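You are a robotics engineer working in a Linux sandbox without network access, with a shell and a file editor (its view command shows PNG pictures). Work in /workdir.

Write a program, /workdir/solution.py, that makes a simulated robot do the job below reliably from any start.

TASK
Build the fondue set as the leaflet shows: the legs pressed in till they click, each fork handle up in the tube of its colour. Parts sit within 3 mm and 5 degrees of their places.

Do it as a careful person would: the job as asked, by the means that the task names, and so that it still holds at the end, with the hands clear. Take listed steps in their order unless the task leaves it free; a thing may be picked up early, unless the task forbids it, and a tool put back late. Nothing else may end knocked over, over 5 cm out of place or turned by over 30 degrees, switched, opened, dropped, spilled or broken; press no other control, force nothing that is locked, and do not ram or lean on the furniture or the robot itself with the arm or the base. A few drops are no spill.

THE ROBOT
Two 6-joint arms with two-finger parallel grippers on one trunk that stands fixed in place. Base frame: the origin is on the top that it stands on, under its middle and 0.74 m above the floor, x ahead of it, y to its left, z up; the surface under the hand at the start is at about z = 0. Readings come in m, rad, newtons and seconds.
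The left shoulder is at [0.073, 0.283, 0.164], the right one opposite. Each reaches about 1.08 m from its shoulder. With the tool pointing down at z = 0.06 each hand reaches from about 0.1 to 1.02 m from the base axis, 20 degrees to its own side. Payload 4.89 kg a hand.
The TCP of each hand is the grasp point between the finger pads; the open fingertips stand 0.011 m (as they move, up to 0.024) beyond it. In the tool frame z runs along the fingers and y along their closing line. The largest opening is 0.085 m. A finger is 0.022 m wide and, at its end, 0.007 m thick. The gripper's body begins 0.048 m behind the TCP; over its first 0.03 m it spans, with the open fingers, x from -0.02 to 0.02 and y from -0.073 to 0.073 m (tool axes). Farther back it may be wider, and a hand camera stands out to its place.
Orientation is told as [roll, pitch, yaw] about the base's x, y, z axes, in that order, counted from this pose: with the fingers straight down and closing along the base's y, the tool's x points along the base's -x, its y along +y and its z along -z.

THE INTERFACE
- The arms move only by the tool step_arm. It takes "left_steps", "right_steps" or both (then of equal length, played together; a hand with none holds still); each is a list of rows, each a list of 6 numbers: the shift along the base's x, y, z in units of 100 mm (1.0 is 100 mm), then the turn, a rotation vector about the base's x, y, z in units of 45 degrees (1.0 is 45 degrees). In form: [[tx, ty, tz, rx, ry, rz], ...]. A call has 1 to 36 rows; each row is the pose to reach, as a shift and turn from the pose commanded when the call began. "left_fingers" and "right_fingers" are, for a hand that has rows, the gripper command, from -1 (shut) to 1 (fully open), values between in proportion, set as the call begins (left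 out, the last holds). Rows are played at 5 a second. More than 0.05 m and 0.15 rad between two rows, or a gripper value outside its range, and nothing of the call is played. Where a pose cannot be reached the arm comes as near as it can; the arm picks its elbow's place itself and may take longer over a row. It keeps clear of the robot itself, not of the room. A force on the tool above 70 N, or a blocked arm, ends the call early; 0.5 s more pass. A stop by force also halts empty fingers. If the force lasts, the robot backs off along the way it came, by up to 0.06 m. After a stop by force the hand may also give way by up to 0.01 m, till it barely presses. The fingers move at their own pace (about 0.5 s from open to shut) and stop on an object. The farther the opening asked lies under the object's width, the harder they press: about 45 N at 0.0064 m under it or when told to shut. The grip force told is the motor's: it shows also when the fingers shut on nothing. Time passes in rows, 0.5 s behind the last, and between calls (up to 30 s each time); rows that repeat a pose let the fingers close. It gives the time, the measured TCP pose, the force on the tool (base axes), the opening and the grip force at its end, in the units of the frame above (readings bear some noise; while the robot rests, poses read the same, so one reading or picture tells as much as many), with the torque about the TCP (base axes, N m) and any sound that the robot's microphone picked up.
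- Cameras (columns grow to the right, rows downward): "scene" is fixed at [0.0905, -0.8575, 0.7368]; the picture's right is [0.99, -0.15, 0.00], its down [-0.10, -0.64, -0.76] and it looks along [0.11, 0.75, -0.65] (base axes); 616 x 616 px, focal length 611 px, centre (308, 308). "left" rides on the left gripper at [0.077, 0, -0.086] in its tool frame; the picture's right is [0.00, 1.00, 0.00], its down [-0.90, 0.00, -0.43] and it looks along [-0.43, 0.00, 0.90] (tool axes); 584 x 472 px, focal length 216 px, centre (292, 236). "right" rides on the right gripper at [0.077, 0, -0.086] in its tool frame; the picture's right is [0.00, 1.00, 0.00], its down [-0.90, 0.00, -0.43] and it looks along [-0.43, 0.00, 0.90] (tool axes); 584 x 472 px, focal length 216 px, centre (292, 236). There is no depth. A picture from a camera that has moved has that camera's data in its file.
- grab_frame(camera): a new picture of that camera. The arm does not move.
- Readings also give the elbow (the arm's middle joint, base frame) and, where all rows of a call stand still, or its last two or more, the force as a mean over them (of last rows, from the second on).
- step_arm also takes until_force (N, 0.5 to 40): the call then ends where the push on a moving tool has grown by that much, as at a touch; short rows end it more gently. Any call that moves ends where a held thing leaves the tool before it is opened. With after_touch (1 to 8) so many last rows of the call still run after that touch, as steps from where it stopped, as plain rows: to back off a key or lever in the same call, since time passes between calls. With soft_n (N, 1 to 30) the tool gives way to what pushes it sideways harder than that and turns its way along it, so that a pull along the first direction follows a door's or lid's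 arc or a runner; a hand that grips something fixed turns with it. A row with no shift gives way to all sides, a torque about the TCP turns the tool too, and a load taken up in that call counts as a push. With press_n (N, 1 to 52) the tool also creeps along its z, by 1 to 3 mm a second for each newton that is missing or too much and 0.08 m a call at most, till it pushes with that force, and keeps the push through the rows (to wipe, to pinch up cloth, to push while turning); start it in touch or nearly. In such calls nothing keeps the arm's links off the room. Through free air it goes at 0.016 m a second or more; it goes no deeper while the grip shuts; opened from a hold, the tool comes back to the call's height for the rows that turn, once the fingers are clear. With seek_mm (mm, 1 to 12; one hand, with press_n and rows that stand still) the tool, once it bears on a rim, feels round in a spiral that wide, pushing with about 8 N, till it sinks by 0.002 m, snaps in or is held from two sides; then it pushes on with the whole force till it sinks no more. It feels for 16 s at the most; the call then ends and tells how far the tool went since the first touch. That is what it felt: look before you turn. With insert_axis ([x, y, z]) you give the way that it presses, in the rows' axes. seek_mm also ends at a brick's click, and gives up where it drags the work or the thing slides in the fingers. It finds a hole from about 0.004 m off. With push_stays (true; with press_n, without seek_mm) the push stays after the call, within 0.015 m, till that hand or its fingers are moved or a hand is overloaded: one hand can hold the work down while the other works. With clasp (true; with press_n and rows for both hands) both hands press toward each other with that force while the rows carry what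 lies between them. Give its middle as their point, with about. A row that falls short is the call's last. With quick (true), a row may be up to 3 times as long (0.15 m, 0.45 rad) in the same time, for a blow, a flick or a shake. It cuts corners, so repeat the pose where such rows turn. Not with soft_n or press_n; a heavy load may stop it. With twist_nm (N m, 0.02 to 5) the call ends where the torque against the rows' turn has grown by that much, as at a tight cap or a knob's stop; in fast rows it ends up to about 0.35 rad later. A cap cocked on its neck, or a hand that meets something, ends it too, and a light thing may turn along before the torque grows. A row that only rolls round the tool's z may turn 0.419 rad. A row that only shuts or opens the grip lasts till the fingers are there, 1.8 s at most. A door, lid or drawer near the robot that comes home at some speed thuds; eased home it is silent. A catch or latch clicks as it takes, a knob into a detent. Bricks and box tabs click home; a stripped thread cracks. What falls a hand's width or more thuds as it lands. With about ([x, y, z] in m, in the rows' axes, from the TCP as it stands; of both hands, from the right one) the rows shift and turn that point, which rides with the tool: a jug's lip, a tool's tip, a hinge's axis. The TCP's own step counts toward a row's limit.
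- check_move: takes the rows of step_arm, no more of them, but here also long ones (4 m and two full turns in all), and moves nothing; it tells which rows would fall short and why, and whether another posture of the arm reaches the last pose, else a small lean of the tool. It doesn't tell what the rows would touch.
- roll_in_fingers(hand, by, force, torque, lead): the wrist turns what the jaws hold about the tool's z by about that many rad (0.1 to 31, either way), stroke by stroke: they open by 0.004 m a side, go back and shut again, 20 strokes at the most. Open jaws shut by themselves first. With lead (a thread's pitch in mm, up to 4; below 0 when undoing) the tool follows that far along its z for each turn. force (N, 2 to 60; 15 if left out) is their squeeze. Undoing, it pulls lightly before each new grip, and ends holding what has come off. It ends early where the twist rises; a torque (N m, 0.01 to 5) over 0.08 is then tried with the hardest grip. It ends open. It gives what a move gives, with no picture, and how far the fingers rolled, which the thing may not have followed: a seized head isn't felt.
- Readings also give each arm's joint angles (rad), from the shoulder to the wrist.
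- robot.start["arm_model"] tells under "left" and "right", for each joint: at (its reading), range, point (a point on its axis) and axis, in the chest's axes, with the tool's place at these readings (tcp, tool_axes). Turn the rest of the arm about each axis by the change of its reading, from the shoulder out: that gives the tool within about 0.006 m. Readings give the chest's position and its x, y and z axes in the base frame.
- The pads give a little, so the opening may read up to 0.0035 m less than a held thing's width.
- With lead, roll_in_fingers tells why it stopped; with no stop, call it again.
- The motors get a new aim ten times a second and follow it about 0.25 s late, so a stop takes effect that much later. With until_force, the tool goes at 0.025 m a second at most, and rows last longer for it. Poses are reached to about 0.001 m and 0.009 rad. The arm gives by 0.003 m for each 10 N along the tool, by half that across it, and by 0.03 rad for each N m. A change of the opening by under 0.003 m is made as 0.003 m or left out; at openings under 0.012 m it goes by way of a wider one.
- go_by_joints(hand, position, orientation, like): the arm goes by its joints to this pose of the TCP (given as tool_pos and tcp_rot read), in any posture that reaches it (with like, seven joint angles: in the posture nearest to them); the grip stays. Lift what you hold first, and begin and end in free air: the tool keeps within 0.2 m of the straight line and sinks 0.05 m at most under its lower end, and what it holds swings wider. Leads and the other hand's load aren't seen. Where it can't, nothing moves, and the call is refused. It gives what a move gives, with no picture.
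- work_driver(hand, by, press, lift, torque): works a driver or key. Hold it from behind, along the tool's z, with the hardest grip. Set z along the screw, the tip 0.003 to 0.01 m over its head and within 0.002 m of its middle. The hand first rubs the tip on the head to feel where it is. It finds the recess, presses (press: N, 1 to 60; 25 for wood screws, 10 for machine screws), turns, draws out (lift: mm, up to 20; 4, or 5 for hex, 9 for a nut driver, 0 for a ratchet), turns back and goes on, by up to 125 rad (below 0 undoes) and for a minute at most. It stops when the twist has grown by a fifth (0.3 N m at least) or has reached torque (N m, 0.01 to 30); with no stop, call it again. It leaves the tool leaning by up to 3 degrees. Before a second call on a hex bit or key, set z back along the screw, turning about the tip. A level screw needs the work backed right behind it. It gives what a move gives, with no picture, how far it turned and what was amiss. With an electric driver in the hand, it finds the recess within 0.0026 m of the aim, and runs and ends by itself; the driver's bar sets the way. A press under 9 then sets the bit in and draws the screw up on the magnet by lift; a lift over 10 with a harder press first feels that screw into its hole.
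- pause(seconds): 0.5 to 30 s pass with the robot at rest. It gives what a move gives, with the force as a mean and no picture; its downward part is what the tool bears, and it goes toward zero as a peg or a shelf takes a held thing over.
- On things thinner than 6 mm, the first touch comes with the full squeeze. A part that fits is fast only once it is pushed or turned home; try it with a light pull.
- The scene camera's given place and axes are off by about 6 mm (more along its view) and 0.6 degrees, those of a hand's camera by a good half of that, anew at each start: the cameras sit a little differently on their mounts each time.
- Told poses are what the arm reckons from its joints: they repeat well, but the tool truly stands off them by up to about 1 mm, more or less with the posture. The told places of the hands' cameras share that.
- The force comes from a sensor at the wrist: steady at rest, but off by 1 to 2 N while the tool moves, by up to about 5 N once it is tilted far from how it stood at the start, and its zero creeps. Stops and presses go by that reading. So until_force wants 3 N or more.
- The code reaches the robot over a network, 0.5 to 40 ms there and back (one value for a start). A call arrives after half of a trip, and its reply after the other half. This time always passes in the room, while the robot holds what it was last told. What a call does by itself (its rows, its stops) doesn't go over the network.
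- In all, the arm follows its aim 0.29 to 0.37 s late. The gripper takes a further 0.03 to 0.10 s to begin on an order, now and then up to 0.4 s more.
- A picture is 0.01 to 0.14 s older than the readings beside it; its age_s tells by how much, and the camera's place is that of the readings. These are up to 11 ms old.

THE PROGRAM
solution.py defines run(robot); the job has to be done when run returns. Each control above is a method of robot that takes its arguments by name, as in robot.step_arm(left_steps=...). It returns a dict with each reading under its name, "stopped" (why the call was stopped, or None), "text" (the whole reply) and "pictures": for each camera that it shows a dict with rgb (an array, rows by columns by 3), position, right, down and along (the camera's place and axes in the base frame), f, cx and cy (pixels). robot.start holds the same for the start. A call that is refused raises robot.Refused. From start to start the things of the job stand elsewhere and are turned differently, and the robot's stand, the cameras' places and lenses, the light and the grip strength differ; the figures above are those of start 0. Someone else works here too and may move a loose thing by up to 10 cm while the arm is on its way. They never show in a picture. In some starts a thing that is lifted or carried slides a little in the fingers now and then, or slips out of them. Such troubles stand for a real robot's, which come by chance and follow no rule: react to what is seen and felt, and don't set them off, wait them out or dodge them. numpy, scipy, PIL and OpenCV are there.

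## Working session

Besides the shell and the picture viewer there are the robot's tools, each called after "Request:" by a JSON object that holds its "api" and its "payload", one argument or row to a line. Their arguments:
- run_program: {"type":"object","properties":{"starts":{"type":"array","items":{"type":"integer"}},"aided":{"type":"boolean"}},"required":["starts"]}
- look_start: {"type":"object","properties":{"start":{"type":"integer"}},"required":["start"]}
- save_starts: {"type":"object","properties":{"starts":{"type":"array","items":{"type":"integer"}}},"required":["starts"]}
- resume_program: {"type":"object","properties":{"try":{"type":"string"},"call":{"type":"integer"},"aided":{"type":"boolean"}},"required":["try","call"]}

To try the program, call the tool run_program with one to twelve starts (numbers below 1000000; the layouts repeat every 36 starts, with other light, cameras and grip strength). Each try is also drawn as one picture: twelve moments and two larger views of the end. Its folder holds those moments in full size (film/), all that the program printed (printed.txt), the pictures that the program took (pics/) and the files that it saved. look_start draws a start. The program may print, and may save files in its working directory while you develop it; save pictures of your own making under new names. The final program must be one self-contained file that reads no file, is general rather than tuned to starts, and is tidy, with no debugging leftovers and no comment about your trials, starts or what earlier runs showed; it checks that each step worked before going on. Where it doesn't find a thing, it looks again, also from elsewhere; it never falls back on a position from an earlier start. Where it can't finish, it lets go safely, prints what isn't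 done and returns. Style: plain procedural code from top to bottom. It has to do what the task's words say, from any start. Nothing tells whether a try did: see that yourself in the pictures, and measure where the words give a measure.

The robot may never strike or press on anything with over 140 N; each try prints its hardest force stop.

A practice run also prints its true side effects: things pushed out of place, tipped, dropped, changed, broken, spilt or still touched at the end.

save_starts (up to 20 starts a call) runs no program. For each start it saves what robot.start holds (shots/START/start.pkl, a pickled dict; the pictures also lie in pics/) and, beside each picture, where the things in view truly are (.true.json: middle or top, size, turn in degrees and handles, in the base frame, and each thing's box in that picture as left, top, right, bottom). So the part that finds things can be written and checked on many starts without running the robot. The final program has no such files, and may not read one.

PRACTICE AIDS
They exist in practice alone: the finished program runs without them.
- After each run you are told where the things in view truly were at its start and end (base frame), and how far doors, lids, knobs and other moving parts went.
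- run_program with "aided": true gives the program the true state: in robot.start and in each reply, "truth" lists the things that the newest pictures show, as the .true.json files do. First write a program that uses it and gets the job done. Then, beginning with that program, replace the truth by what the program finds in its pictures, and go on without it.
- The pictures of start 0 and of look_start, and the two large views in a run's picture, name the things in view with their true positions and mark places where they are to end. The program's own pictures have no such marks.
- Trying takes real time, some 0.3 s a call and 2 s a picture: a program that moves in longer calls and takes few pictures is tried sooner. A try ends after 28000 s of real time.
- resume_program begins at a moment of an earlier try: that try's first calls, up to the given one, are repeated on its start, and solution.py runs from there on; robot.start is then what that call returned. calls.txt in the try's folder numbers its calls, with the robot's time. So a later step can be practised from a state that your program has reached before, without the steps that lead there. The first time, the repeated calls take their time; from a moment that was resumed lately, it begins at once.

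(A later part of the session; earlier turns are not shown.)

```bash
cd /workdir; cat dev/src/54_find.py
```

```text
# ---------------------------------------------------------------- finding the things

TABLE = ((-0.06, -0.78), (0.62, 0.78))
NEARBY = grid((-0.01, -0.01), (0.01, 0.01), 0.0025)
CLOSE_BY = grid((-0.001, -0.001), (0.001, 0.001), 0.001)
LEANS = np.radians(np.arange(-3, 3.1, 0.75))
PERIOD = {"board": 2 * np.pi, "ring": 2 * np.pi / 3, "pot": np.pi}
# How well an outline has to show, from afar and from close by; plain shapes are easily mistaken.
LEAST_RATING = {"board": 0.24, "cup": 0.42, "tin": 0.18, "crown": 0.24, "leg": 0.6, "ring": 0.45, "pot": 0.2, "fork": 0.36}
LEAST_SCORE = {"board": 0.17, "cup": 0.33, "tin": 0.27, "crown": 0.27, "leg": 0.45, "ring": 0.4, "pot": 0.24, "fork": 0.27}
GOOD_RATING = {kind: least + 0.08 for kind, least in LEAST_RATING.items()}


def plain_outline(name):
    """The outline that a part has however it is turned."""
    kind = kind_of(name)
    return {"ring": "round ring", "pot": "round pot", "leg": "racked leg", "fork": name.replace("fork", "handle")}.get(kind, kind)


def full_outline(name, pose, racked=False):
    prefix = "lying " if name in RODS and lying(pose) else "racked " if racked else ""
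    return prefix + (name if name in FORKS else kind_of(name))


def variants_of(kind):
    """The turns and leans, about a standing thing's plain outline, that it may have."""
    if kind == "fork":
        return [shift(z=0.16) @ turn("x", a) @ turn("y", b) @ shift(z=-0.16) for a in LEANS for b in LEANS]
    return [turn("z", yaw) for yaw in np.arange(-0.5, 0.5, 0.04 / PERIOD[kind]) * PERIOD[kind]] if kind in PERIOD else [np.eye(4)]


def rating(views, outline, pose, offsets=NEARBY, unseen=0.0):
    """How well the outline shows near the pose, over all the views; near views count more. With no view it is unseen."""
    scores, shares = np.array([(score.max(), share.mean()) for score, share in
                               (agreement(view, OUTLINES[outline], pose, offsets) for view in views)]).T
    distances = np.array([np.linalg.norm(view["told"][:3, 3] - pose[:3, 3]) for view in views])
    weights = (shares * 0.5 / np.maximum(distances, 0.3)) ** 2
    return (scores @ weights + 0.3 * unseen) / (weights.sum() + 0.3)


def distinct(found):
    """The finds, each a rating and a pose, with the best first and none of them twice."""
    kept = []
    for find in sorted(found, key=lambda find: -find[0]):
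        if all(apart(find[1], other[1]) > 0.015 for other in kept):
            kept.append(find)
    return kept


def sightings(views, outline, origin, area=TABLE):
    """The places on the table where the outline may be, posed like the origin, as (rating, pose, view), the likeliest first."""
    found, key = [], (outline, origin.tobytes())
    for view in views:
        if key not in view["spots"]:
            view["spots"][key] = search(view, OUTLINES[outline], origin, *area, 0.004)
        found += [(rating(views, outline, pose), pose, view) for pose in view["spots"][key]]
    return distinct(found)


def refine(name, views, outline, pose, reaches=(4, 3, 2, 1.5, 1.5)):
    """Fits a standing thing to the pictures."""
    kind = kind_of(name)
    lean = {"leg": 0.008, "fork": 0.02}.get(kind, 0.0)
    return fit(views, OUTLINES[outline], pose, [0.004, 0.004, 0, lean, lean, 0.04 * (kind in PERIOD)], reaches=reaches)


def refine_fallen(name, views, outline, pose, slack, reaches=(4, 3, 2, 1.5, 1.5)):
    """Fits a part to the pictures with its height and slope left free."""
    slacks = slack * np.array([1, 1, 1, 12, 12, 12 * (name in PERIOD)])
    return fit(views, OUTLINES[outline], pose, slacks, pose @ shift(z=BULK[kind_of(name)]), reaches)


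def settle_fallen(name, views, pose):
    """The rating and pose of a fallen part that is roughly at this pose, whichever way round it lies."""
    kind, bulk = kind_of(name), shift(z=BULK[kind_of(name)])
    outline = full_outline(name, pose)
    pose = refine_fallen(name, views, outline if name in RODS else plain_outline(name), pose, 0.01, (8, 6, 5, 4, 3, 2))
    variants = [np.eye(4), bulk @ turn("x", np.pi) @ inverse(bulk)] if name in RODS and lying(pose) else variants_of(kind)
    pose = max((pose @ variant for variant in variants), key=lambda pose: rating(views, outline, pose, CLOSE_BY))
    pose = refine_fallen(name, views, outline, pose, 0.004, (2, 2, 1.5))
    return rating(views, outline, pose, CLOSE_BY) * is_possible(name, pose), pose


def find_board(views):
    """The board's rating and pose, starting from its collar and from each of its tubes."""
    known = state["where"].get("board")
    options = [] if known is None else [(rating([without_parts(view) for view in views], "board", known, unseen=GOOD_RATING["board"]), known)]
    if options and options[0][0] >= GOOD_RATING["board"]:
        return options[0]
    for outline, spot in [("collar", (0, 0))] + [(colour + " tube", spot) for colour, spot in TUBES.items()]:
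        for _, pose, view in sightings(views, outline, shift())[:2]:
            poses = [pose @ variant @ shift(-spot[0], -spot[1]) for variant in variants_of("board")]
            pose = max(poses, key=lambda pose: agreement(view, OUTLINES["board"], pose, NEARBY[::10] / 3)[0].max())
            clear = [without_parts(view, pose) for view in views]
            pose = refine("board", clear, "board", pose)
            options.append((rating(clear, "board", pose), pose))
    return max(options, key=lambda option: option[0])


def doubt(name, pose):
    """What is taken off a rating at a place where a close look has found nothing."""
    return 0.1 * sum(apart(pose, missed) < 0.03 for missed in state["missed"][name])


def find_part(name, views, taken):
    """The rating and pose of a loose part that is where it was, or stands clear of the blocks that are taken."""
    kind, known, racked = kind_of(name), state["where"].get(name), name in RODS

    def is_free(pose):
        return block_gaps(np.array([[*pose[:2, 3], 0, 0]]), taken) > 0.7 * SIZE[kind][0]

    options = [(0.0, None)]
    if known is not None and (name in state["fallen"] or is_free(known)):
        options = [(rating(views, full_outline(name, known, in_rack(name)), known, unseen=GOOD_RATING[kind]), known)]
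    if options[0][0] >= GOOD_RATING[kind]:
        return options[0]
    for score, pose, _ in sightings(views, plain_outline(name), shift(z=RACK_FLOOR * racked)):
        if len(options) < 4 and is_free(pose):
            pose = refine(name, views, plain_outline(name), pose, (3, 2, 2)) if not racked else pose
            if kind in PERIOD:
                pose = max((pose @ variant for variant in variants_of(kind)), key=lambda pose: rating(views, kind, pose, NEARBY))
            score = np.sqrt(max(score, 0) * max(rating(views, full_outline(name, pose, racked), pose), 0))
            options.append((score - doubt(name, pose), pose))
    return max(options, key=lambda option: option[0])


def is_possible(name, pose):
    """Whether a fallen part can be there: it isn't sunk in the table, and it isn't a tube or another rod."""
    where, kind = state["where"], kind_of(name)
    others = [block for rod in RODS if rod in where and rod != name for block in blocks_of(rod, where[rod])]
    foot, bulk, top = apply(pose, [[0, 0, 0], [0, 0, BULK[kind]], [0, 0, SIZE[kind][1]]])
    room = block_gaps(np.array([[*bulk, 0]]), blocks_of("board", where["board"]) + others)
    return min(foot[2], top[2]) > -0.012 and (name not in RODS or room > 0.003)


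def find_fallen(name, views):
    """Where a part that has slipped from the hand may be, even aslant on other things, as (rating, pose), the likeliest first."""
    kind, slip = kind_of(name), state["slipped"][kind_of(name)]
    nearby = (-0.14, -0.14), (0.14, 0.14)
    if name in RODS:
        outline = (name if name in FORKS else kind) + " bar"
        searches = [(flat_pose(0, 0, yaw, 0.014) @ turn("y", np.pi / 2) @ shift(z=-BULK[kind]), TABLE) for yaw in np.radians(np.arange(0, 180, 10))]
        searches += [(flat_pose(*slip[:2, 3], yaw, 0.016) @ turn("y", lean), nearby)
                     for lean, count in ((0, 1), (0.25, 6), (0.5, 12), (0.8, 16), (1.15, 20)) for yaw in np.arange(count) * 2 * np.pi / count]
    else:
        outline, searches = plain_outline(name), [(shift(z=height), TABLE) for height in np.arange(0.0, 0.12, 0.02)]

    def merit(score, pose):
        return score - doubt(name, pose) - 0.4 * max(apart(pose, slip) - 0.3, 0), pose

    found = [merit(score, pose) for origin, area in searches for score, pose, _ in sightings(views, outline, origin, area)]
    options = []
    for _, pose in sorted(found, key=lambda sighting: -sighting[0]):
        if len(options) < 30 and is_possible(name, pose):
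            options.append(merit(*settle_fallen(name, views, pose)))
    return distinct(options)


def set_board(pose):
    state["where"]["board"] = pose
    state["where"].update({name: pose @ on_board for name, on_board in state["aboard"].items()})


def forget(name):
    state["where"].pop(name, None)
    state["aboard"].pop(name, None)
    state["fallen"].discard(name)


def push_back_leaflet(blocks):
    """The leaflet stands behind everything that has been seen on the table."""
    far = max(x + abs(np.cos(yaw)) * length + abs(np.sin(yaw)) * width + rounding for x, _, yaw, length, width, rounding, _ in blocks)
    state["where"]["leaflet"] = shift(max(far, state["where"].get("leaflet", shift())[0, 3]))


def find_things(views):
    """Notes where the board and the loose parts are, and forgets those that are gone; gives those that aren't seen well."""
    where, doubtful = state["where"], []
    score, pose = find_board(views)
    if score >= LEAST_RATING["board"]:
        set_board(pose)
    if "board" not in where:
        return doubtful
    taken = blocks_of("board", where["board"])
    for name in sorted(PARTS, key=lambda name: name in LEGS and name not in where):
        if name in state["aboard"]:
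            continue
        score, pose = find_part(name, views, np.array(taken))
        if name in LEGS and "leg" in state["slipped"] and pose is not where.get(name):
            # A leg that has slipped may have landed on its foot, so a new place needs a closer look.
            score = 0.0
        if score < GOOD_RATING[kind_of(name)]:
            doubtful.append(name)
        found = score >= LEAST_RATING[kind_of(name)]
        if not found or pose is not where.get(name):
            forget(name)
        if found and name not in state["fallen"]:
            if name in RODS and name not in where:
                where[name + "'s rack"] = pose
            where[name] = pose
            taken += blocks_of(name, pose)
    push_back_leaflet(taken)
    return doubtful


def without_parts(view, board=None, load=None):
    """The view without the parts on the board and the carried one, for a clear look at the board."""
    board = state["where"]["board"] if board is None else board
    parts = [(name, board @ on_board) for name, on_board in state["aboard"].items()] + ([load] if load else [])
    return masked(view, [part_shape(name, pose) for name, pose in parts])


def score_of(view, outline, pose):
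    return agreement(view, OUTLINES[outline], pose)[0][0]


def upright(pose, pivot=0.0):
    """The pose of a leaning part once it is set upright about the point of its axis at this height."""
    return flat_pose(*apply(pose, [0, 0, pivot])[:2], yaw_of(pose), pose[2, 3])


def in_rack(name):
    rack, pose = state["where"].get(name + "'s rack"), state["where"].get(name)
    if rack is None or pose is None or lying(pose):
        return False
    return np.linalg.norm(rack[:3, 3] - pose[:3, 3]) < 0.02


def stance(name, pose):
    """The pose in which a part is gripped: a fallen one as it lies, any other upright."""
    if lying(pose):
        return pose @ turn("z", np.arctan2(-pose[2, 1], -pose[2, 0]))
    return pose if name in state["fallen"] else upright(pose, 0.018 * in_rack(name))


def locate(name, views, guess, span=0.014, any_turn=False):
    """The pose of a part that is near the guess, from close views, the nearest last; None if it isn't there."""
    kind, view, outline = kind_of(name), views[-1], full_outline(name, guess, in_rack(name))
    if name in RODS and name in state["aboard"]:
        return locate_top(name, view, guess)
    if name in state["fallen"]:
        pose = refine_fallen(name, views, outline, guess, 0.0005)
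    elif name in RODS and len(views) > 1:
        pose = refine(name, views, outline, guess)
    else:
        views, pose = [view], search(view, OUTLINES[plain_outline(name)], upright(guess), (-span, -span), (span, span), 0.001)[0]
        if kind in PERIOD:
            pose = refine(name, views, plain_outline(name), pose)
        if any_turn or name in FORKS:
            pose = max((pose @ variant for variant in variants_of(kind)),
                       key=lambda pose: agreement(view, OUTLINES[outline], pose, NEARBY[::10] / 10)[0].max())
        pose = refine(name, views, outline, pose)
    if name in RODS and lean_of(pose) < 0.015:
        # So slight a lean can't last: the rod stands flat on its foot.
        pose = fit(views, OUTLINES[outline], upright(pose, SIZE[kind][1] / 2), [0.002, 0.002, 0, 0, 0, 0], reaches=(4, 2, 1.5))
    return pose if score_of(view, outline, pose) > LEAST_SCORE[kind] else None


def locate_top(name, view, guess):
    """The pose of a leg or fork whose foot is held where the guess has it; None if its top isn't seen."""
    outline, guess, height = full_outline(name, guess, name in LEGS), upright(guess), SIZE[kind_of(name)][1]
    foot, tops = shift(*guess[:3, 3]), grid((-0.08, -0.08), (0.08, 0.08), 0.0025)
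    tops = tops[np.linalg.norm(tops, axis=1) < 0.08]
    x, y, _ = tops[agreement(view, OUTLINES[outline], guess, height * tops, OUTLINES[outline][:, 2] / height)[0].argmax()]
    pose = foot @ small_pose([0, 0, 0, -y, x, 0]) @ inverse(foot) @ guess
    pose = fit([view], OUTLINES[outline], pose, [0.0001, 0.0001, 0, 0.01, 0.01, 0], foot, (2, 2, 1.5, 1.5))
    return pose if score_of(view, outline, pose) > LEAST_SCORE[kind_of(name)] else None


def locate_board(view, load=None):
    """Corrects the board's pose from a close view; tells whether it was where it had been."""
    view, outline = without_parts(view, load=load), OUTLINES["board"]
    pose = search(view, outline, state["where"]["board"], (-0.006, -0.006), (0.006, 0.006), 0.001)[0]
    share = agreement(view, outline, pose)[1][0]
    pose = fit([view], outline, pose, [0.002, 0.002, 0, 0, 0, 0.006 if share > 0.4 else 0.001])
    if score_of(view, "board", pose) < LEAST_SCORE["board"] * min(1, 2 * share):
        return False
    set_board(pose)
    return True


def held_pose(name, view, tool, in_tool):
    """Where the part is in the fingers now; it may have slid or swung between the pads."""
    outline, before, by_rim = state["held outline"], tool @ in_tool, name in ("ring", "pot")
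    pivot = flat_pose(*tool[:2, 3], np.arctan2(-tool[0, 1], tool[1, 1]), tool[2, 3])
    slides = np.stack(np.meshgrid(np.arange(-8, 9), [0], np.arange(-20, 5)), -1).reshape(-1, 3) @ pivot[:3, :3].T * 0.00075
    options = []
    for swing in np.radians(np.arange(-5, 6)):
        pose = pivot @ turn("y", swing) @ inverse(pivot) @ before
        scores = agreement(view, outline, pose, slides)[0] - 12 * np.linalg.norm(slides, axis=1) - 2 * abs(swing)
        options.append((scores.max(), shift(*slides[scores.argmax()]) @ pose))
    slack = [0.002, 0.0003, 0.002, 0.03 if by_rim else 0.002, 0.012, 0.015 * by_rim]
    pose = fit([view], outline, max(options, key=lambda option: option[0])[1], slack, pivot, (2, 2, 1.5) if name in RODS else (4, 3, 2, 1.5))
    gain = agreement(view, outline, pose)[0][0] - agreement(view, outline, before)[0][0]
    return inverse(tool) @ pose if gain > (0.2 if name in RODS else 0.06) else in_tool
```

```bash
cd /workdir; cat dev/src/60_grasp.py dev/src/70_survey.py
```

```text
# ---------------------------------------------------------------- choosing a grasp

# For each kind: the width between the pads, the opening on the way in, the height of the fingertips over the
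# part's underside, the level distance of the grasp from its axis, and the lifts at pick-up and over its place.
GRIP = {"cup": (0.056, 0.070, 0.0115, 0.0, 0.08, 0.075), "tin": (0.047, 0.064, 0.023, 0.0, 0.08, 0.07),
        "crown": (0.056, 0.070, 0.003, 0.0, 0.08, 0.06), "leg": (0.014, 0.034, 0.058, 0.0, 0.07, 0.06),
        "ring": (0.021, 0.040, 0.0015, 0.066, 0.10, 0.04), "pot": (0.005, 0.030, 0.040, 0.0648, 0.09, 0.04),
        "fork": (0.013, 0.042, 0.150, 0.0, 0.07, 0.075)}
TOUCHING = {"tin": ("cup",), "crown": ("tin", "cup"), "pot": ("ring",)}
TILTS = np.radians([0, 12, -12, 24, -24, 36, -36])
CAMERA_PLACE = np.array([0.077, 0.0, -0.086, 1.0])


def tool_on(kind, yaw, tilt):
    """The tool's pose in the frame of an upright part that it grips, heading this way and tilted about its closing line."""
    width, _, tips, offset = GRIP[kind][:4]
    height = tips + fingertip_reach(width) * np.cos(tilt)
    if kind not in ("leg", "fork", "pot"):
        height += 0.011 * abs(np.sin(tilt))
    return turn("z", yaw) @ shift(0, offset, height) @ turn("y", tilt) @ DOWNWARD


def grasps_on(kind):
    """All the grasps worth trying on an upright part, each with a cost."""
    grasps = []
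    for tilt in TILTS:
        if abs(tilt) > 0.45 and kind in ("crown", "ring") or abs(tilt) > 0.3 and kind == "ring":
            continue
        for yaw in np.radians(np.arange(0, 360, 15)):
            if kind == "pot" and abs(np.cos(yaw)) < 0.45:
                continue
            grasp = tool_on(kind, yaw, tilt)
            if kind in ("ring", "pot"):
                grasps.append((shift(*(-2 * grasp[:2, 3])) @ grasp, 6 * abs(tilt)))
            grasps.append((grasp, 6 * abs(tilt)))
    return grasps


def side_grasps(kind, stays_lying):
    """Grasps on a lying rod, with the lowest corners of the pads just under its axis, each with a cost.

    To stand the rod up, the tool comes in on a slant from the rod's top end.
    """
    corner, grasps = shift(0.011, 0, -fingertip_reach(GRIP[kind][0])), []
    for along in BULK[kind] + np.arange(-0.025, 0.036, 0.01):
        for angle in np.radians([90, 75] if stays_lying else np.arange(30, 63, 8)):
            grasp = shift(0.005, 0, along) @ turn("y", -angle) @ DOWNWARD @ corner
            cost = 3 * abs(angle - (1.6 if stays_lying else 0.8)) + 20 * abs(along - BULK[kind] - 0.015)
            if stays_lying:
                grasps.append((grasp @ turn("z", np.pi), cost + 1))
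            if stays_lying or along > 0.045:
                grasps.append((grasp, cost))
    return grasps


def same_looking(kind):
    """The turns about its axis that leave a part as it was."""
    count = {"ring": 3, "pot": 2}.get(kind, 24)
    return [turn("z", 2 * np.pi * k / count) for k in range(count)]


def pose_costs(hand, poses, lift, gap, load, touching):
    """How awkward it is to come down to each of these tool poses; infinite where it can't be done."""
    low, high = free_swing(hand)
    cost = np.zeros(len(poses))
    for height in (0.0, lift):
        postures = postures_of(hand, raised(poses, height))
        room, among_things = clearance(hand, postures, gap, load, touching)
        cost += 40 * np.maximum(0.025 - room, 0) + 60 * np.maximum(0.012 - among_things, 0)
        cost += 0.1 * np.nan_to_num(postures[:, 5]) ** 2 / 2 + 4 * np.maximum(np.nan_to_num(postures[:, 1]) - 0.65, 0)
        cost += 10 * np.maximum(0.2 - np.nan_to_num(postures[:, 1]), 0)
        cost[(room < 0) | (among_things < 0) | ~((postures[:, 0] > low) & (postures[:, 0] < high))] = np.inf
    return cost


def best_release(hand, name, in_tool, target):
    """The tool poses that put a held part at the target, as (cost, pose), the best first."""
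    kind = kind_of(name)
    poses = np.array([target @ alike @ inverse(in_tool) for alike in same_looking(kind)[:1 if lying(target) else None]])
    costs = pose_costs(hand, poses, GRIP[kind][5], GRIP[kind][1], (name, in_tool), TOUCHING.get(kind, ()) + (name,))
    return [(costs[k], poses[k]) for k in np.argsort(costs) if np.isfinite(costs[k])]


def view_costs(name, hand, tools):
    """Extra costs of tool poses at a part: for a hidden foot, a lean that the pads don't take out, and a grasp tried before."""
    pose, costs = state["where"][name], 8 * abs(tools[:, 2, 1])
    if name not in state["fallen"]:
        sight = ball_row(tools[:, :3] @ CAMERA_PLACE, raised(pose, 0.035)[None, :3, 3], 14, 0.005)[:, :-3]
        costs += 2.0 * (block_gaps(sight, table_blocks((name,))) < 0) + 40 * abs(tools[:, :2, 0] @ pose[:2, 2])
    for tried_hand, tried in state["tried"][name]:
        near = np.exp(-np.linalg.norm(tools[:, :2, 3] - tried[:2, 3], axis=1) / 0.015) if lying(pose) else 1.0
        costs += 1.5 * near * np.maximum(tools[:, :3, 0] @ tried[:3, 0], 0) ** 2 * (1 + (hand == tried_hand))
    return costs


def opening_for(name):
    """The fingers' opening on the way in; beside a lying rod there may be little room."""
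    return 0.022 if lying(state["where"][name]) else GRIP[kind_of(name)][1]


def choose_grasp(name, target):
    """The hand, the grasp (in the part's frame) and the trip with which the part can be taken to the target."""
    kind, where = kind_of(name), stance(name, state["where"][name])
    width, _, _, _, lift, over = GRIP[kind]
    grasps, touching = side_grasps(kind, lying(target)) if lying(where) else grasps_on(kind), TOUCHING.get(kind, ()) + (name,)
    picks, shortlist = np.array([where @ grasp for grasp, _ in grasps]), []
    for hand in HANDS:
        costs = pose_costs(hand, picks, lift, opening_for(name), None, touching) + view_costs(name, hand, picks)
        costs += [extra for _, extra in grasps]
        options, releases = [], {}
        for k in np.argsort(costs)[:np.isfinite(costs).sum()]:
            if len(options) > 8 and costs[k] > min(option[0] for option in options):
                break
            grasp = grasps[k][0]
            key = k if kind in ("ring", "pot") or lying(where) else round(grasp[2, 0], 3)
            if key not in releases:
                releases[key] = best_release(hand, name, inverse(grasp), target)
            options += [(costs[k] + cost, hand, grasp, pose) for cost, pose in releases[key][:1]]
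        shortlist += sorted(options, key=lambda option: option[0])[:12:2]
    for _, hand, grasp, release in sorted(shortlist, key=lambda option: option[0]):
        pick = where @ grasp
        trip = plan_trip(hand, [([raised(pick, lift), pick], FULL_GAP, None),
                                ([raised(release, over), release], width, (name, inverse(grasp)))])
        if trip is not None:
            return hand, grasp, trip
    return None


def choose_stopover(name):
    """A clear spot on the table from which an awkwardly placed part can go on to its place, and the grasp to get it there."""
    kind, where = kind_of(name), state["where"]
    origin, (radius, height) = where[name], SIZE[kind]
    rest = shift(z=radius) @ turn("y", np.pi / 2) @ shift(z=-height / 2) if name in RODS else np.eye(4)
    spots = np.array([flat_pose(x, y, yaw) @ rest for x, y, _ in grid((0.16, -0.56), (0.48, 0.56), 0.08) for yaw in np.radians(np.arange(0, 360, 45))])
    rooms = block_gaps(balls_at(spots, balls_of(kind)), table_blocks((name,))[:-1])
    merits = np.minimum(rooms, 0.08) - 0.04 * np.linalg.norm(spots[:, :3, 3] - origin[:3, 3], axis=1)
    merits += 0.02 * np.random.default_rng(len(state["tried"][name])).random(len(spots))
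    for k in [k for k in np.argsort(-merits) if rooms[k] > 0.03][:30]:
        choice = choose_grasp(name, spots[k])
        where[name] = spots[k]
        onward = choice and choose_grasp(name, target_of(name))
        where[name] = origin
        if onward:
            return choice, spots[k]
    return None, None


# ---------------------------------------------------------------- looking round

def vantage(hand, swing, reach, height, sixth):
    """A tool pose to look from, raised as far as the things under it ask."""
    (low, high), now = free_swing(hand), posture_now(hand)[0]
    swing = np.clip(swing, min(low + 0.03, now), max(high - 0.03, now))
    postures = np.array([[swing, reach, height + rise, 0, np.pi / 2, sixth] for rise in np.arange(0, 0.25, 0.03)])
    return skeleton(hand, postures[np.argmax(clearance(hand, postures, FULL_GAP)[1] > 0.025)])["poses"]


def look_round(hand, swing, reach, heights):
    """Up to three views from one spot, with the wrist turned between them."""
    views = []
    for sixth, height in zip(np.sign(posture_now(hand)[5] + 1e-9) * np.array([2.0, 0.0, -2.0]), heights):
        if travel(hand, vantage(hand, swing, reach, height, sixth), FULL_GAP):
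            views.append(look(hand))
    return views


def look_closely(hand, spot, rise=0.0):
    """Views of a spot on the table from close by."""
    swing, reach = postures_of(hand, shift(*spot[:2]) @ DOWNWARD)[0, :2]
    return look_round(hand, swing, np.clip(reach, 0.24, 0.7), np.array([0.13, 0.2, 0.13]) + rise) if np.isfinite(swing) else []


def trace_fallen(name, views):
    """Looks closely at the places where a part that has slipped may lie, and notes it where it is found."""
    least = max(LEAST_RATING[kind_of(name)], 0.35)
    for score, guess in find_fallen(name, views)[:3]:
        if score < 0.6 * least:
            return
        spot = apply(guess, [0, 0, BULK[kind_of(name)]])
        for hand in sorted(HANDS, key=lambda hand: abs(np.linalg.norm(spot - state["base"][hand]) - 0.45)):
            close = look_closely(hand, spot)
            score, pose = settle_fallen(name, close, guess) if len(close) > 1 else (0.0, None)
            if score > least:
                state["where"][name] = pose
                state["fallen"].add(name)
                return push_back_leaflet(blocks_of(name, pose))
            if pose is not None:
                break
        state["missed"][name].append(guess)


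def draw_back():
    """Raises both hands, with the arms drawn in."""
    for hand in HANDS:
        now = posture_now(hand)
        travel(hand, vantage(hand, np.clip(now[0], -0.8, 0.7), 0.3, 0.36, now[5]), FULL_GAP)


def survey(wanted):
    """Looks for the board and the loose parts, from more spots till the wanted ones are found."""
    views, state["lost"] = [], False
    draw_back()
    for swing, reach, height in ((None, 0.3, 0.36), (0.0, 0.45, 0.33), (0.6, 0.28, 0.28), (-0.5, 0.28, 0.28)):
        for hand in HANDS:
            views += look_round(hand, posture_now(hand)[0] if swing is None else swing, reach, [height] * 3)
        for name in find_things(views) if views else []:
            if name in wanted and kind_of(name) in state["slipped"]:
                trace_fallen(name, views)
        if all(name in state["where"] for name in wanted):
            break


def calibrate(hand):
    """Learns how the camera sits on the hand, from views of the board; tells whether that worked."""
    board = state["where"]["board"]
    for rise in (0.0, 0.08):
        views = look_closely(hand, board[:3, 3], rise)
        if len(views) >= 2:
            pose = fit(views, OUTLINES["board"], board, [0.005, 0.005, 0, 0, 0, 0.03], reaches=(10, 8, 6, 4, 3, 2, 1.5, 1.5), mount_slack=0.003)
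            if rating(views, "board", pose, np.zeros((1, 3))) > 0.4:
                set_board(pose)
                return True
            state["mount"][hand] = np.eye(4)
    return False
```

```bash
cd /workdir; cat dev/src/80_work.py dev/src/90_run.py; cat dev/debug.py dev/drop.py dev/e12.py dev/e13.py dev/build.sh
```

```text
# ---------------------------------------------------------------- taking a part and putting it in its place

# The height over its seat at which a part is still clear of what takes it.
ENTRY = {"cup": 0.012, "tin": 0.024, "crown": 0.016, "leg": 0.024, "ring": 0.014, "pot": 0.016, "fork": 0.060}
DOWN = [0, 0, -1]
# A fork stands on so small a foot that it often tips against its tube's rim when it is let go.
FORK_PLACINGS = 20


def place_of(name):
    """A part's place in the board's frame."""
    kind = kind_of(name)
    spot = SOCKETS[LEGS.index(name)] if kind == "leg" else TUBES[name.split()[0]] if kind == "fork" else (0, 0)
    return shift(*spot, SEAT[kind])


def target_of(name):
    """Where to put a part; tin and crown go halfway toward the part that takes them."""
    holder = state["aboard"].get({"tin": "cup", "crown": "tin"}.get(name), np.eye(4))
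    return state["where"]["board"] @ shift(*holder[:2, 3] / 2) @ place_of(name)


def note_aboard(name, pose):
    state["where"][name], state["aboard"][name] = pose, inverse(state["where"]["board"]) @ pose
    state["fallen"].discard(name)


def holding(name, hand):
    return abs(gap_of(hand) - GRIP[kind_of(name)][0]) < 0.0035


def rise(hand, height, **options):
    return straight(hand, raised(state["aim"][hand], height), **options)


def let_go(name, hand):
    set_fingers(hand, GRIP[kind_of(name)][1])
    state["held"] = ()
    rise(hand, 0.07, step=0.02, rest=1)


def lose(name, hand):
    """Opens the hand, takes it up and notes that a part which isn't on the board has to be looked for."""
    if state["held"]:
        state["slipped"][kind_of(name)] = state["aim"][hand]
    let_go(name, hand)
    if name not in state["aboard"]:
        forget(name)
        state["lost"] = True


def between_pads(in_tool):
    """A rod's pose in the tool frame once the pads have pressed it flat between them."""
    axis = in_tool[:3, 2]
    pose = small_pose([0, 0, 0, *np.cross(axis, unit(axis * [1, 0, 1]))]) @ shift(*-in_tool[:3, 3]) @ in_tool
    return shift(in_tool[0, 3], 0, in_tool[2, 3]) @ pose


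def grip(name, hand, grasp, view):
    """Takes hold of the part that the hand is above and sets it upright; gives its pose in the tool frame, or None."""
    kind, where = kind_of(name), state["where"]
    planned, pose = stance(name, where[name]), locate(name, [view], where[name], any_turn=True)
    if pose is None:
        state["missed"][name].append(where[name])
        state["lost"] = True
        return forget(name)
    where[name] = pose
    if np.linalg.norm(turn_between(stance(name, pose), planned)) > 0.15:
        return None
    pick = stance(name, pose) @ grasp
    straight(hand, raised(pick, GRIP[kind][4] - 0.01), gap=opening_for(name))
    arrived = straight(hand, pick, step=0.005, rest=2, until_force=8)
    if not arrived and name in state["fallen"] and tool_pose(hand)[2, 3] < pick[2, 3] + 0.003:
        arrived = rise(hand, 0.001, rest=2)
    seen = locate(name, [view, look(hand)], pose)
    if seen is None or np.linalg.norm((stance(name, seen) @ grasp - pick)[:2, 3]) > 0.005:
        return lose(name, hand)
    where[name] = seen
    if not arrived:
        return let_go(name, hand)
    set_fingers(hand, 0.0)
    if not holding(name, hand):
        return lose(name, hand)
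    view, tool, outline = look(hand), tool_pose(hand), full_outline(name, seen)
    pose = tool @ between_pads(inverse(tool) @ seen) if name in RODS else locate(name, [view], seen, 0.006)
    if pose is None:
        return lose(name, hand)
    state["held outline"] = as_seen(view, OUTLINES[outline if lying(pose) else "held " + outline], pose) if name in RODS else OUTLINES[outline]
    in_tool, state["held"] = inverse(tool) @ pose, (name,)
    where[name] = pose if name in state["fallen"] else stance(name, pose)
    if name in RODS:
        straight(hand, where[name] @ inverse(in_tool), step=0.002, rest=2)
    return in_tool


def lift_out(name, hand):
    """Lifts the gripped part; tells whether it came free and is still in the hand."""
    kind, pick = kind_of(name), state["aim"][hand]
    free = name not in RODS or straight(hand, raised(pick, 0.03), step=0.004, until_force=6)
    if not free and holding(name, hand) and name in LEGS and name in state["aboard"]:
        state["done"].add(name)
    if free:
        straight(hand, raised(pick, GRIP[kind][4]), step=0.015, rest=1)
    if not holding(name, hand):
        return lose(name, hand)
    if free and in_rack(name):
        free = agreement(look(hand), OUTLINES[kind + " hole"], state["where"][name], 0.4 * NEARBY)[0].max() > 0.3
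    if not free:
        straight(hand, pick, step=0.004, until_force=6)
        if name not in state["fallen"]:
            return let_go(name, hand)
        state["missed"][name].append(state["where"][name])
        return lose(name, hand)
    state["aboard"].pop(name, None)
    return True


def carry(name, hand, in_tool, target):
    """Takes the held part to above the target; gives how it is turned against the target, or None."""
    for _, release in best_release(hand, name, in_tool, target)[:12:3]:
        if holding(name, hand) and travel(hand, [raised(release, GRIP[kind_of(name)][5]), release], load=(name, in_tool)):
            return inverse(target) @ release @ in_tool
    return None


def lower(name, hand, release):
    """Lowers the held part onto its seat, feeling round if it lands on a rim; tells whether it got there."""
    low_enough = release[2, 3] + 0.35 * ENTRY[kind_of(name)]
    straight(hand, raised(release, -0.016), step=0.002, until_force=5)
    if holding(name, hand) and tool_pose(hand)[2, 3] > low_enough:
        play(hand, [state["aim"][hand]] * 2, press_n=8, seek_mm=4, insert_axis=DOWN)
        rise(hand, 0.002)
        straight(hand, shift(*state["aim"][hand][:2, 3] - release[:2, 3], -0.016) @ release, step=0.002, until_force=5)
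    return tool_pose(hand)[2, 3] < low_enough and holding(name, hand)


def set_down(name, hand, in_tool, spot):
    """Sets the held part down at this spot, or else where the hand is; it will have to be looked for."""
    spin = carry(name, hand, in_tool, spot)
    if spin is not None:
        lower(name, hand, spot @ spin @ inverse(in_tool))
    elif holding(name, hand):
        rise(hand, -0.4, step=0.01, until_force=5)
    lose(name, hand)


def put(name, hand, in_tool):
    """Brings the held part onto its seat and keeps hold of it; tells whether that worked. If not, it is put back."""
    kind = kind_of(name)
    for _ in range(3):
        spin = carry(name, hand, in_tool, target_of(name))
        if spin is None:
            break
        for _ in range(2):
            view, tool = look(hand), tool_pose(hand)
            in_tool = held_pose(name, view, tool, in_tool)
            in_place = locate_board(view, (name, tool @ in_tool))
            release = target_of(name) @ spin @ inverse(in_tool)
            if not in_place or not straight(hand, raised(release, ENTRY[kind]), step=0.005, rest=1, until_force=6):
                break
        else:
            if lower(name, hand, release):
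                return True
        if not holding(name, hand):
            if in_place:
                note_aboard(name, target_of(name))
            break
        rise(hand, max(raised(release, GRIP[kind][5])[2, 3] - state["aim"][hand][2, 3], 0.01), step=0.01)
        if not in_place:
            score, board = find_board([masked(look(hand), [part_shape(name, tool_pose(hand) @ in_tool)])])
            if score < LEAST_RATING["board"]:
                break
            set_board(board)
    set_down(name, hand, in_tool, stance(name, state["where"][name]))
    return False


def press_home(name, hand, clicks):
    """Presses a leg into its socket with the shut fingers on its point; tells whether it clicked."""
    if state["clicks"] == clicks:
        set_fingers(hand, 0.024)
        tool = state["aim"][hand].copy()
        clear = 0.005 + 0.011 * np.sin(lean_of(tool))
        tool[:3, 3] = apply(target_of(name), [0, 0, SIZE["leg"][1] + clear]) - fingertip_reach(0.0) * tool[:3, 2]
        straight(hand, tool, step=0.015)
        set_fingers(hand, 0.0)
        rise(hand, -clear - 0.006, step=0.002, until_force=6)
    for force in (20, 35, 50):
        if state["clicks"] == clicks:
            play(hand, [state["aim"][hand]] * 3, press_n=force, insert_axis=DOWN)
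    rise(hand, 0.0001)
    return state["clicks"] > clicks


def check_place(name, view):
    """Looks whether a part on the board stands in its place, and notes where it is."""
    pose = locate(name, [view], state["where"][name], any_turn=True) if locate_board(view) else None
    if pose is None:
        return False
    note_aboard(name, pose)
    on_board, middle = state["aboard"][name], shift(z=SIZE[kind_of(name)][1] / 2)
    askew = abs(wrapped(yaw_of(on_board), PERIOD[name])) if name in PERIOD else 0.0
    # A fork that won't stay upright may rest against its tube's rim.
    limit = 0.007 if name in FORKS and state["placings"].count(name) >= FORK_PLACINGS else 0.0025
    return apart(on_board @ middle, place_of(name) @ middle) < limit and askew < 0.06


def install(name, hand, grasp, stopover):
    """One attempt at a part, with the hand above it; tells whether the part is in its place now."""
    view = look(hand)
    if name in state["aboard"] and name not in LEGS and check_place(name, view):
        return True
    state["tried"][name].append((hand, state["aim"][hand]))
    in_tool, clicks = grip(name, hand, grasp, view), state["clicks"]
    in_tube = name in FORKS and name in state["aboard"]
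    if in_tool is None or not (in_tube or lift_out(name, hand)):
        return False
    if stopover is not None:
        set_down(name, hand, in_tool, stopover)
        return False
    if not (in_tube or put(name, hand, in_tool)):
        return False
    note_aboard(name, target_of(name))
    state["placings"].append(name)
    if name in FORKS:
        state["tried"][name].clear()
    # The fingers can't press a leg from a steep slant; it is gripped anew for that.
    clicked = name in LEGS and (state["clicks"] > clicks or -state["aim"][hand][2, 2] > 0.78) and press_home(name, hand, clicks)
    let_go(name, hand)
    return clicked if name in LEGS else check_place(name, look(hand))


# ---------------------------------------------------------------- the job

STAGES = (("cup",), ("tin",), ("crown",), LEGS, ("ring",), ("pot",), FORKS)


def start_up(robot):
    state.clear()
    state.update(robot=robot, reading=robot.start, where={}, aboard={}, done=set(), slipped={}, fallen=set(), lost=False, held=(), clicks=0, placings=[],
                 tried={name: [] for name in PARTS}, missed={name: [] for name in PARTS},
                 mount={hand: np.eye(4) for hand in HANDS},
                 base={hand: np.array(robot.start["arm_model"][hand]["point"][0]) * [1, 1, 0] for hand in HANDS})
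    state["aim"] = {hand: tool_pose(hand) for hand in HANDS}


def still_to_do(names):
    """The parts that aren't in place; those that will stand in a shoulder's way come last."""
    def room(name):
        return min(apart(target_of(name), shift(*base)) for base in state["base"].values())
    return sorted((name for name in names if name not in state["done"]), key=room, reverse=True)


def attempt(names):
    """Makes one attempt at the first of these parts that is in sight and in reach; tells whether there was one."""
    for name in names:
        if name not in state["where"]:
            continue
        choice, stopover = choose_grasp(name, target_of(name)), None
        if not choice and name not in state["aboard"] and (name not in RODS or lying(state["where"][name])):
            choice, stopover = choose_stopover(name)
        if choice:
            hand, grasp, trip = choice
            if not take_trip(hand, trip, FULL_GAP):
                state["tried"][name].append((hand, stance(name, state["where"][name]) @ grasp))
                draw_back()
            elif install(name, hand, grasp, stopover):
                state["done"].add(name)
            return True
    return False


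def do_stage(names):
    """Puts these parts in place, in any order; tells whether that worked."""
    idle = 0
    for _ in range(6 + sum(FORK_PLACINGS + 4 if name in FORKS else 6 for name in names)):
        if not still_to_do(names) or idle > 2:
            break
        if idle or state["lost"]:
            survey(names)
        idle = 0 if attempt(still_to_do(names)) else idle + 1
    return not still_to_do(names)


def build():
    survey(PARTS)
    if "board" not in state["where"]:
        return
    for hand in HANDS:
        if not calibrate(hand):
            survey(PARTS)
            calibrate(hand)
    if not all(do_stage(names) for names in STAGES):
        return
    for _ in range(3):
        # A last look at the parts that later moves could have disturbed, till none needs touching.
        placings = len(state["placings"])
        state["done"] -= {"pot", *FORKS}
        if not do_stage(("pot", *FORKS)) or len(state["placings"]) == placings:
            return


def run(robot):
    start_up(robot)
    build()
    draw_back()
    left_over = [name for names in STAGES for name in names if name not in state["done"]]
    print("Not done, these parts are not in place: " + ", ".join(left_over) if left_over else "The fondue set is built.")

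# ======== development wrapper (not part of the final program)
import pickle, time as _time, sys as _sys, traceback as _tb
_CAP=int(globals().get("CAP",900)); _CPU=_CAP*.6; _LOG=[]; _OUT=open('notes.txt','w')
def dbg(*a): print(*a,file=_OUT,flush=True)
def _caller(skip=('look','play','_play','straight','follow','set_fingers','take_trip','travel','<genexpr>','<listcomp>','w','step_arm','grab_frame','_caller')):
    f=_sys._getframe(1)
    while f and f.f_code.co_name in skip: f=f.f_back
    return f"{f.f_code.co_name}:{f.f_lineno}"
def _fmt(x):
    if isinstance(x,np.ndarray) and x.shape==(4,4):
        return '<%.1f %.1f %.1f y%.1f l%.1f>'%(*x[:3,3]*1000,np.degrees(yaw_of(x)),np.degrees(lean_of(x)))
    if isinstance(x,np.ndarray): return str(np.round(x,3).tolist()) if x.size<8 else 'arr'
    if isinstance(x,dict): return 'v%s'%x['id'] if 'id' in x else '{'+', '.join(f'{k}:{_fmt(v)}' for k,v in x.items())+'}'
    if isinstance(x,(list,tuple)): return '['+' '.join(_fmt(v) for v in x[:12])+']'
    if isinstance(x,(float,np.floating)): return '%.4g'%x
    return str(x)
class _Proxy:
    def __init__(s,r): s.r=r; s.start=r.start; s.Refused=r.Refused; s.n=0
    def __getattr__(s,k): return getattr(s.r,k)
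    def step_arm(s,**k):
        if s.n>_CAP or _time.process_time()>_CPU: raise RuntimeError('cap')
        try: r=s.r.step_arm(**k)
        except s.Refused as e: dbg('REFUSED',_caller(),e); raise
        s.n+=1; h='left' if 'left_steps' in k else 'right'
        extra=[l[:60] if 'as much as was asked' in l else l for l in r['text'].split('\n') if not l.startswith(('time','left_','right_','chest','left joints','right joints'))]
        o={a:b for a,b in k.items() if 'steps' not in a and a!='insert_axis'}
        dbg(f"   #{s.n} {_caller()} {h[0]} t={r['time']} p={r[h+'_tool_pos']} F={r[h+'_contact_force']} g={r[h+'_finger_gap']}",_fmt(o) if o else '',extra or '')
        return r
    def grab_frame(s,camera):
        r=s.r.grab_frame(camera=camera); s.n+=1; p=dict(r['pictures'][camera]); f=f"v{len(_LOG):03d}.png"
        cv2.imwrite(f,p.pop('rgb')[:,:,::-1])
        _LOG.append(dict(file=f,tag=_caller()+' '+str(state.get('doing','')),hand=camera,pic=p,tool=tool_pose(camera),gap=gap_of(camera),truth=r.get('truth',[]),call=s.n,
                         q={h:posture_now(h) for h in HANDS},base=state['base'],mount=dict(state['mount']),where=dict(state['where']),aboard=dict(state['aboard']),held=state.get('held'),fallen=set(state['fallen'])))
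        pickle.dump(_LOG,open('log.pkl','wb'))
        return r
_look=look
def look(hand):
    v=_look(hand); v['id']=len(_LOG)-1; return v
def _truth_near(P,name):
    k=kind_of(name); word={'pot':'caquelon'}.get(k,k)
    C=next((c for c in ([t for t in e['truth'] if t['name'].endswith(word) and (k!='fork' or t['name'].split()[0]==name.split()[0])] for e in _LOG[:-7:-1]) if c),[])
    if not C: return ''
    c=apply(P,[0,0,SIZE[k][1]/2 if k in SIZE else .0357]); t=min(C,key=lambda t:np.linalg.norm(t['centre']-c))
    e=(c-t['centre'])*1000; per={'ring':120,'pot':180,'board':360}.get(k)
    return 'ERR %.1f %.1f %.1f'%tuple(e)+(' yaw %.1f'%wrapped(np.degrees(yaw_of(P))-t['yaw'],per) if per else '')+f" tilt {t['tilt']}"
def _trace(name):
    f=globals().get(name)
    if f is None: return
    def w(*a,**k):
        if name in _OPEN: dbg('>>>',name,_fmt(a))
        if name in ('install',): state['doing']=a[0]
        t0=_time.process_time(); r=f(*a,**k); dt=_time.process_time()-t0
        P=[x for x in (r if isinstance(r,tuple) else (r,)) if isinstance(x,np.ndarray) and x.shape==(4,4)]
        N=[x for x in a if isinstance(x,str) and x not in HANDS]
        dbg('<<<' if name in _OPEN else ' ',name,'' if name in _OPEN else _fmt(a),'->',_fmt(r),_truth_near(P[0],N[0]) if P and N and name in _ERR else '','(%.1fs)'%dt if dt>1 else '')
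        return r
    globals()[name]=w
_OPEN=('install','survey','calibrate')
_ERR=()
for _n in _OPEN+_ERR+('find_things','choose_stopover','lower','grip','lift_out','put','press_home','check_place'): _trace(_n)
_hp=held_pose
def held_pose(name,view,tool,in_tool):
    r=_hp(name,view,tool,in_tool); o=state['held outline']
    dbg('  held_pose',name,_fmt(view),'score %.2f -> %.2f'%(agreement(view,o,tool@in_tool)[0][0],agreement(view,o,tool@r)[0][0]),'' if r is in_tool else 'SLID '+_fmt(((tool@r)[:3,3]-(tool@in_tool)[:3,3])*1000),_fmt(tool@r),_truth_near(tool@r,name)); return r
_lb=locate_board
def locate_board(view,load=None):
    r=_lb(view,load); B=state['where']['board']; a=agreement(without_parts(view,load=load),OUTLINES['board'],B)
    dbg('  board',_fmt(view),r,'score %.2f share %.2f'%(a[0][0],a[1][0]),_truth_near(B,'board')); return r
_lo=locate
def locate(name,views,*a,**k):
    P=_lo(name,views,*a,**k); view=views[-1]
    dbg('  locate',name,_fmt(view),None if P is None else 'score %.2f '%score_of(view,full_outline(name,P,in_rack(name)),P)+_fmt(P)+' '+_truth_near(P,name)); return P
_lt=locate_top
def locate_top(name,view,*a):
    P=_lt(name,view,*a)
    if name not in state['aboard'] or _sys._getframe(1).f_code.co_name=='grip': dbg('  top',name,_fmt(view),None if P is None else 'score %.2f '%score_of(view,full_outline(name,P,name in LEGS),P)+_fmt(P)+' '+_truth_near(P,name))
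    return P
_fp=find_part
def find_part(name,*a):
    r=_fp(name,*a); dbg('  find',name,_fmt(r)); return r
_ff=find_fallen
def find_fallen(name,*a):
    t0=_time.process_time(); r=_ff(name,*a); dbg('  fallen',name,_fmt(r[:3]),_truth_near(r[0][1],name),'(%.1fs)'%(_time.process_time()-t0)); return r
_sf=settle_fallen
def settle_fallen(name,*a):
    r=_sf(name,*a)
    if _sys._getframe(1).f_code.co_name=='trace_fallen': dbg('  inspected',name,_fmt(r),_truth_near(r[1],name))
    return r
_fb=find_board
def find_board(*a):
    r=_fb(*a); dbg('  find board',_fmt(r)); return r
def _final(robot):
    T={}
    for e in _LOG:
        for t in e['truth']:
            if t['name']!='stand leg': T[t['name']]=t
    if 'basalt board' not in T: return
    b=T['basalt board']; B=inverse(flat_pose(*b['centre'][:2],np.radians(b['yaw']))); out=[]
    for n,t in T.items():
        if 'rack' in n or n in('leaflet','basalt board'): continue
        c=n.split()[0]; p=apply(B,t['centre'])[:2]-TUBES.get(c,(0,0))
        out.append('%s %.1f/%d'%(n.split()[-1 if c not in TUBES else 0][:3],np.linalg.norm(p)*1000,t['tilt'])+('/y%d'%wrapped(t['yaw']-b['yaw'],180) if c=='enamel' else ''))
    dbg('FINAL',*out)
_run=run
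def run(robot):
    try: _run(_Proxy(robot))
    except Exception as e: dbg(_tb.format_exc()); print('EXCEPTION',repr(e))
    finally:
        if state.get('robot') is not None: _final(robot)
        dbg('cpu',_time.process_time(),_fmt(state.get('where')))
# ---- development probe: drops parts on purpose, once each
CAP=2500
_rng=np.random.default_rng(SEED); _plan={}; _play=play
import sys as _s
def play(hand,poses,gap=None,**o):
    name=state['held'][0] if state['held'] else None
    if name and kind_of(name) in DROP_KINDS:
        if not _plan: _rng.random(int(abs(state['robot'].start['right_tool_pos'][0]*1e4))%97)
        if name not in _plan: _plan[name]=['lift' if _rng.random()<.35 else 'carry',_rng.random()]
        f=_s._getframe(1); names=[]
        while f: names.append(f.f_code.co_name); f=f.f_back
        phase='carry' if 'carry' in names else 'lift' if 'lift_out' in names and 'until_force' not in o else None
        if phase==_plan[name][0] and abs(gap_of(hand)-GRIP[kind_of(name)][0])<.004:
            if phase=='carry' and len(poses)>10 and _rng.random()<.2: _plan[name][0]='carry'; return _play(hand,poses,gap,**o)
            _plan[name][0]='done'; k=max(1,int(_plan[name][1]*len(poses)))
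            _play(hand,poses[:k]); _play(hand,(poses[k:]+[poses[-1]]*2)[:2],min(GRIP[kind_of(name)][0]+.016,.085)); dbg('DROPPED',name,phase,_fmt(state['aim'][hand]))
            rise_=raised(state['aim'][hand],.03); _play(hand,[state['aim'][hand]]*3); _play(hand,[rise_]*4,0.0)
            return False
    return _play(hand,poses,gap,**o)
SEED=1; DROP_KINDS=('leg','fork'); FORK_PLACINGS=1; STAGES=(LEGS,('ring',),('pot',),FORKS)
def build():
    survey(PARTS)
    for hand in HANDS: calibrate(hand)
    all(do_stage(names) for names in STAGES)
# ---- development probe: drops parts on purpose, once each
CAP=2500
_rng=np.random.default_rng(SEED); _plan={}; _play=play
import sys as _s
def play(hand,poses,gap=None,**o):
    name=state['held'][0] if state['held'] else None
    if name and kind_of(name) in DROP_KINDS:
        if not _plan: _rng.random(int(abs(state['robot'].start['right_tool_pos'][0]*1e4))%97)
        if name not in _plan: _plan[name]=['lift' if _rng.random()<.35 else 'carry',_rng.random()]
        f=_s._getframe(1); names=[]
        while f: names.append(f.f_code.co_name); f=f.f_back
        phase='carry' if 'carry' in names else 'lift' if 'lift_out' in names and 'until_force' not in o else None
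        if phase==_plan[name][0] and abs(gap_of(hand)-GRIP[kind_of(name)][0])<.004:
            if phase=='carry' and len(poses)>10 and _rng.random()<.2: _plan[name][0]='carry'; return _play(hand,poses,gap,**o)
            _plan[name][0]='done'; k=max(1,int(_plan[name][1]*len(poses)))
            _play(hand,poses[:k]); _play(hand,(poses[k:]+[poses[-1]]*2)[:2],min(GRIP[kind_of(name)][0]+.016,.085)); dbg('DROPPED',name,phase,_fmt(state['aim'][hand]))
            rise_=raised(state['aim'][hand],.03); _play(hand,[state['aim'][hand]]*3); _play(hand,[rise_]*4,0.0)
            return False
    return _play(hand,poses,gap,**o)
SEED=2; DROP_KINDS=('cup','tin','crown','ring','pot'); STAGES=STAGES[:-1]
def build():
    survey(PARTS)
    for hand in HANDS: calibrate(hand)
    all(do_stage(names) for names in STAGES)
# ---- development probe: drops parts on purpose, once each
CAP=2500
_rng=np.random.default_rng(SEED); _plan={}; _play=play
import sys as _s
def play(hand,poses,gap=None,**o):
    name=state['held'][0] if state['held'] else None
    if name and kind_of(name) in DROP_KINDS:
        if not _plan: _rng.random(int(abs(state['robot'].start['right_tool_pos'][0]*1e4))%97)
        if name not in _plan: _plan[name]=['lift' if _rng.random()<.35 else 'carry',_rng.random()]
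        f=_s._getframe(1); names=[]
        while f: names.append(f.f_code.co_name); f=f.f_back
        phase='carry' if 'carry' in names else 'lift' if 'lift_out' in names and 'until_force' not in o else None
        if phase==_plan[name][0] and abs(gap_of(hand)-GRIP[kind_of(name)][0])<.004:
            if phase=='carry' and len(poses)>10 and _rng.random()<.2: _plan[name][0]='carry'; return _play(hand,poses,gap,**o)
            _plan[name][0]='done'; k=max(1,int(_plan[name][1]*len(poses)))
            _play(hand,poses[:k]); _play(hand,(poses[k:]+[poses[-1]]*2)[:2],min(GRIP[kind_of(name)][0]+.016,.085)); dbg('DROPPED',name,phase,_fmt(state['aim'][hand]))
            rise_=raised(state['aim'][hand],.03); _play(hand,[state['aim'][hand]]*3); _play(hand,[rise_]*4,0.0)
            return False
    return _play(hand,poses,gap,**o)
#!/bin/sh
cd /workdir
if [ -z "$1" ]; then cat dev/src/*.py > solution.py
elif [ "$1" = debug ]; then cat dev/src/*.py dev/debug.py > solution.py
else cat dev/src/*.py "$1" dev/debug.py > solution.py; fi
python3 -m py_compile solution.py && wc -l solution.py
```

```bash
cd /workdir; sh dev/build.sh debug; cat dev/s.py; cat dev/n.sh; df -h /workdir | tail -1
```

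```text
1705 solution.py
"""s.py RUN [START..]: one-line-per-event summary of debug runs"""
import sys,glob,re
for d in sorted(glob.glob(f'/workdir/runs/{int(sys.argv[1]):03d}_start*'),key=lambda d:int(d.split('start')[-1])):
    if len(sys.argv)>2 and d.split('start')[-1] not in sys.argv[2:]: continue
    out=[]; last=''; n=t=''; prev=None; checked=False
    for i,l in enumerate(open(d+'/notes.txt'),1):
        m=re.match(r'\s+#(\d+) \S+ . t=([\d.]+)',l)
        if m: n,t=m.groups()
        if l.startswith('>>> install'):
            m=re.match(r'>>> install \[(.*?) (left|right) <.*? l([\d.]+)>',l); tl=round(180-float(m[3])); at=i; name=m[1]; checked=False
            tag=f"|{m[1].split()[0][:3]}:{m[2][0]}{tl or ''}"
            if tag!=prev: out.append(tag)
            prev=tag
        elif l.startswith('  check_place'): checked=True
        elif l.startswith('  grip'): checked=False
        elif l.startswith('<<< install') and 'True' not in l: out.append('t' if checked and 'fork' in name else f'FAIL@{at}')
        elif l.startswith('>>> survey'): out.append(f'S@{i}')
        elif l.startswith('  find_things'): out.append('r')
        elif l.startswith('<<< calibrate') and 'True' not in l: out.append('CALFAIL')
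        elif 'SLID' in l and 'held_pose pot' not in l:
            v=[abs(float(x)) for x in re.search(r'SLID \[(.*?)\]',l)[1].split(',')]
            if max(v)>2: out.append('slid%.0f@%d'%(max(v),i))
        elif 'seek_mm' in l: out.append(f'seek@{i}')
        elif 'left the tool' in l: out.append(f'SLIP@{i}')
        elif l.startswith('DROPPED'): out.append('DROP'+l.split('<')[0].split()[-1][0]+f'@{i}')
        elif l.startswith('  inspected'): out.append('i'+l.split('[')[1][:4])
        elif l.startswith('  choose_stopover'): out.append('nostop' if 'None' in l[-22:] and '<' not in l else 'stopover')
        elif 'thud' in l: out.append('thud')
        elif 'REFUSED' in l or 'Traceback' in l: out.append(l.strip()[:60]+f'@{i}')
        elif m and 'stopped' in l and ('force on the tool change' not in l or not re.search(r' (lower|rise):',l)): out.append(f'STOP@{i}')
        elif m and 'short' in l: out.append(f'short@{i}')
        elif l.startswith('  board') and 'False' in l: out.append(f'noboard@{i}')
        elif l.startswith(('  locate','  top')):
            e=re.search(r'ERR (\S+) (\S+)',l)
            if l.rstrip().endswith('None'): out.append(f'none@{i}')
            elif e and max(abs(float(e[1])),abs(float(e[2])))>2.5: out.append(f'err{e[1]},{e[2]}@{i}')
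        elif l.startswith('FINAL'): out.append('\n    '+l.strip())
        elif l.startswith('cpu'): last=l[:9]
    print(d.split('start')[-1],f'n={n} t={t}',last,' '.join(out).replace(' |','|').replace(' t t',' tt').replace('t t','tt'),open(d+'/printed.txt').read().strip()[-90:].replace('\n',' '))
#!/bin/sh
# n.sh RUN START from to : notes, compact
sed -n "${3:-1},${4:-9999}p" /workdir/runs/$(printf %03d $(expr $1 + 0))_start$2/notes.txt | grep -v "look_round\|draw_back\|  find [^b]" | sed 's/{[a-z]*_fingers:[-0-9.]*}//; s/{until_force:[0-9]*}//; s/ (left hand)//; s/ (right hand)//; s/: the force on the tool changed.*//; s/ tilt 0$//; s/^ *//; s/, / /g' | cut -c1-${W:-170}
/dev/vda        252G  3.9G   78G   5% /
```

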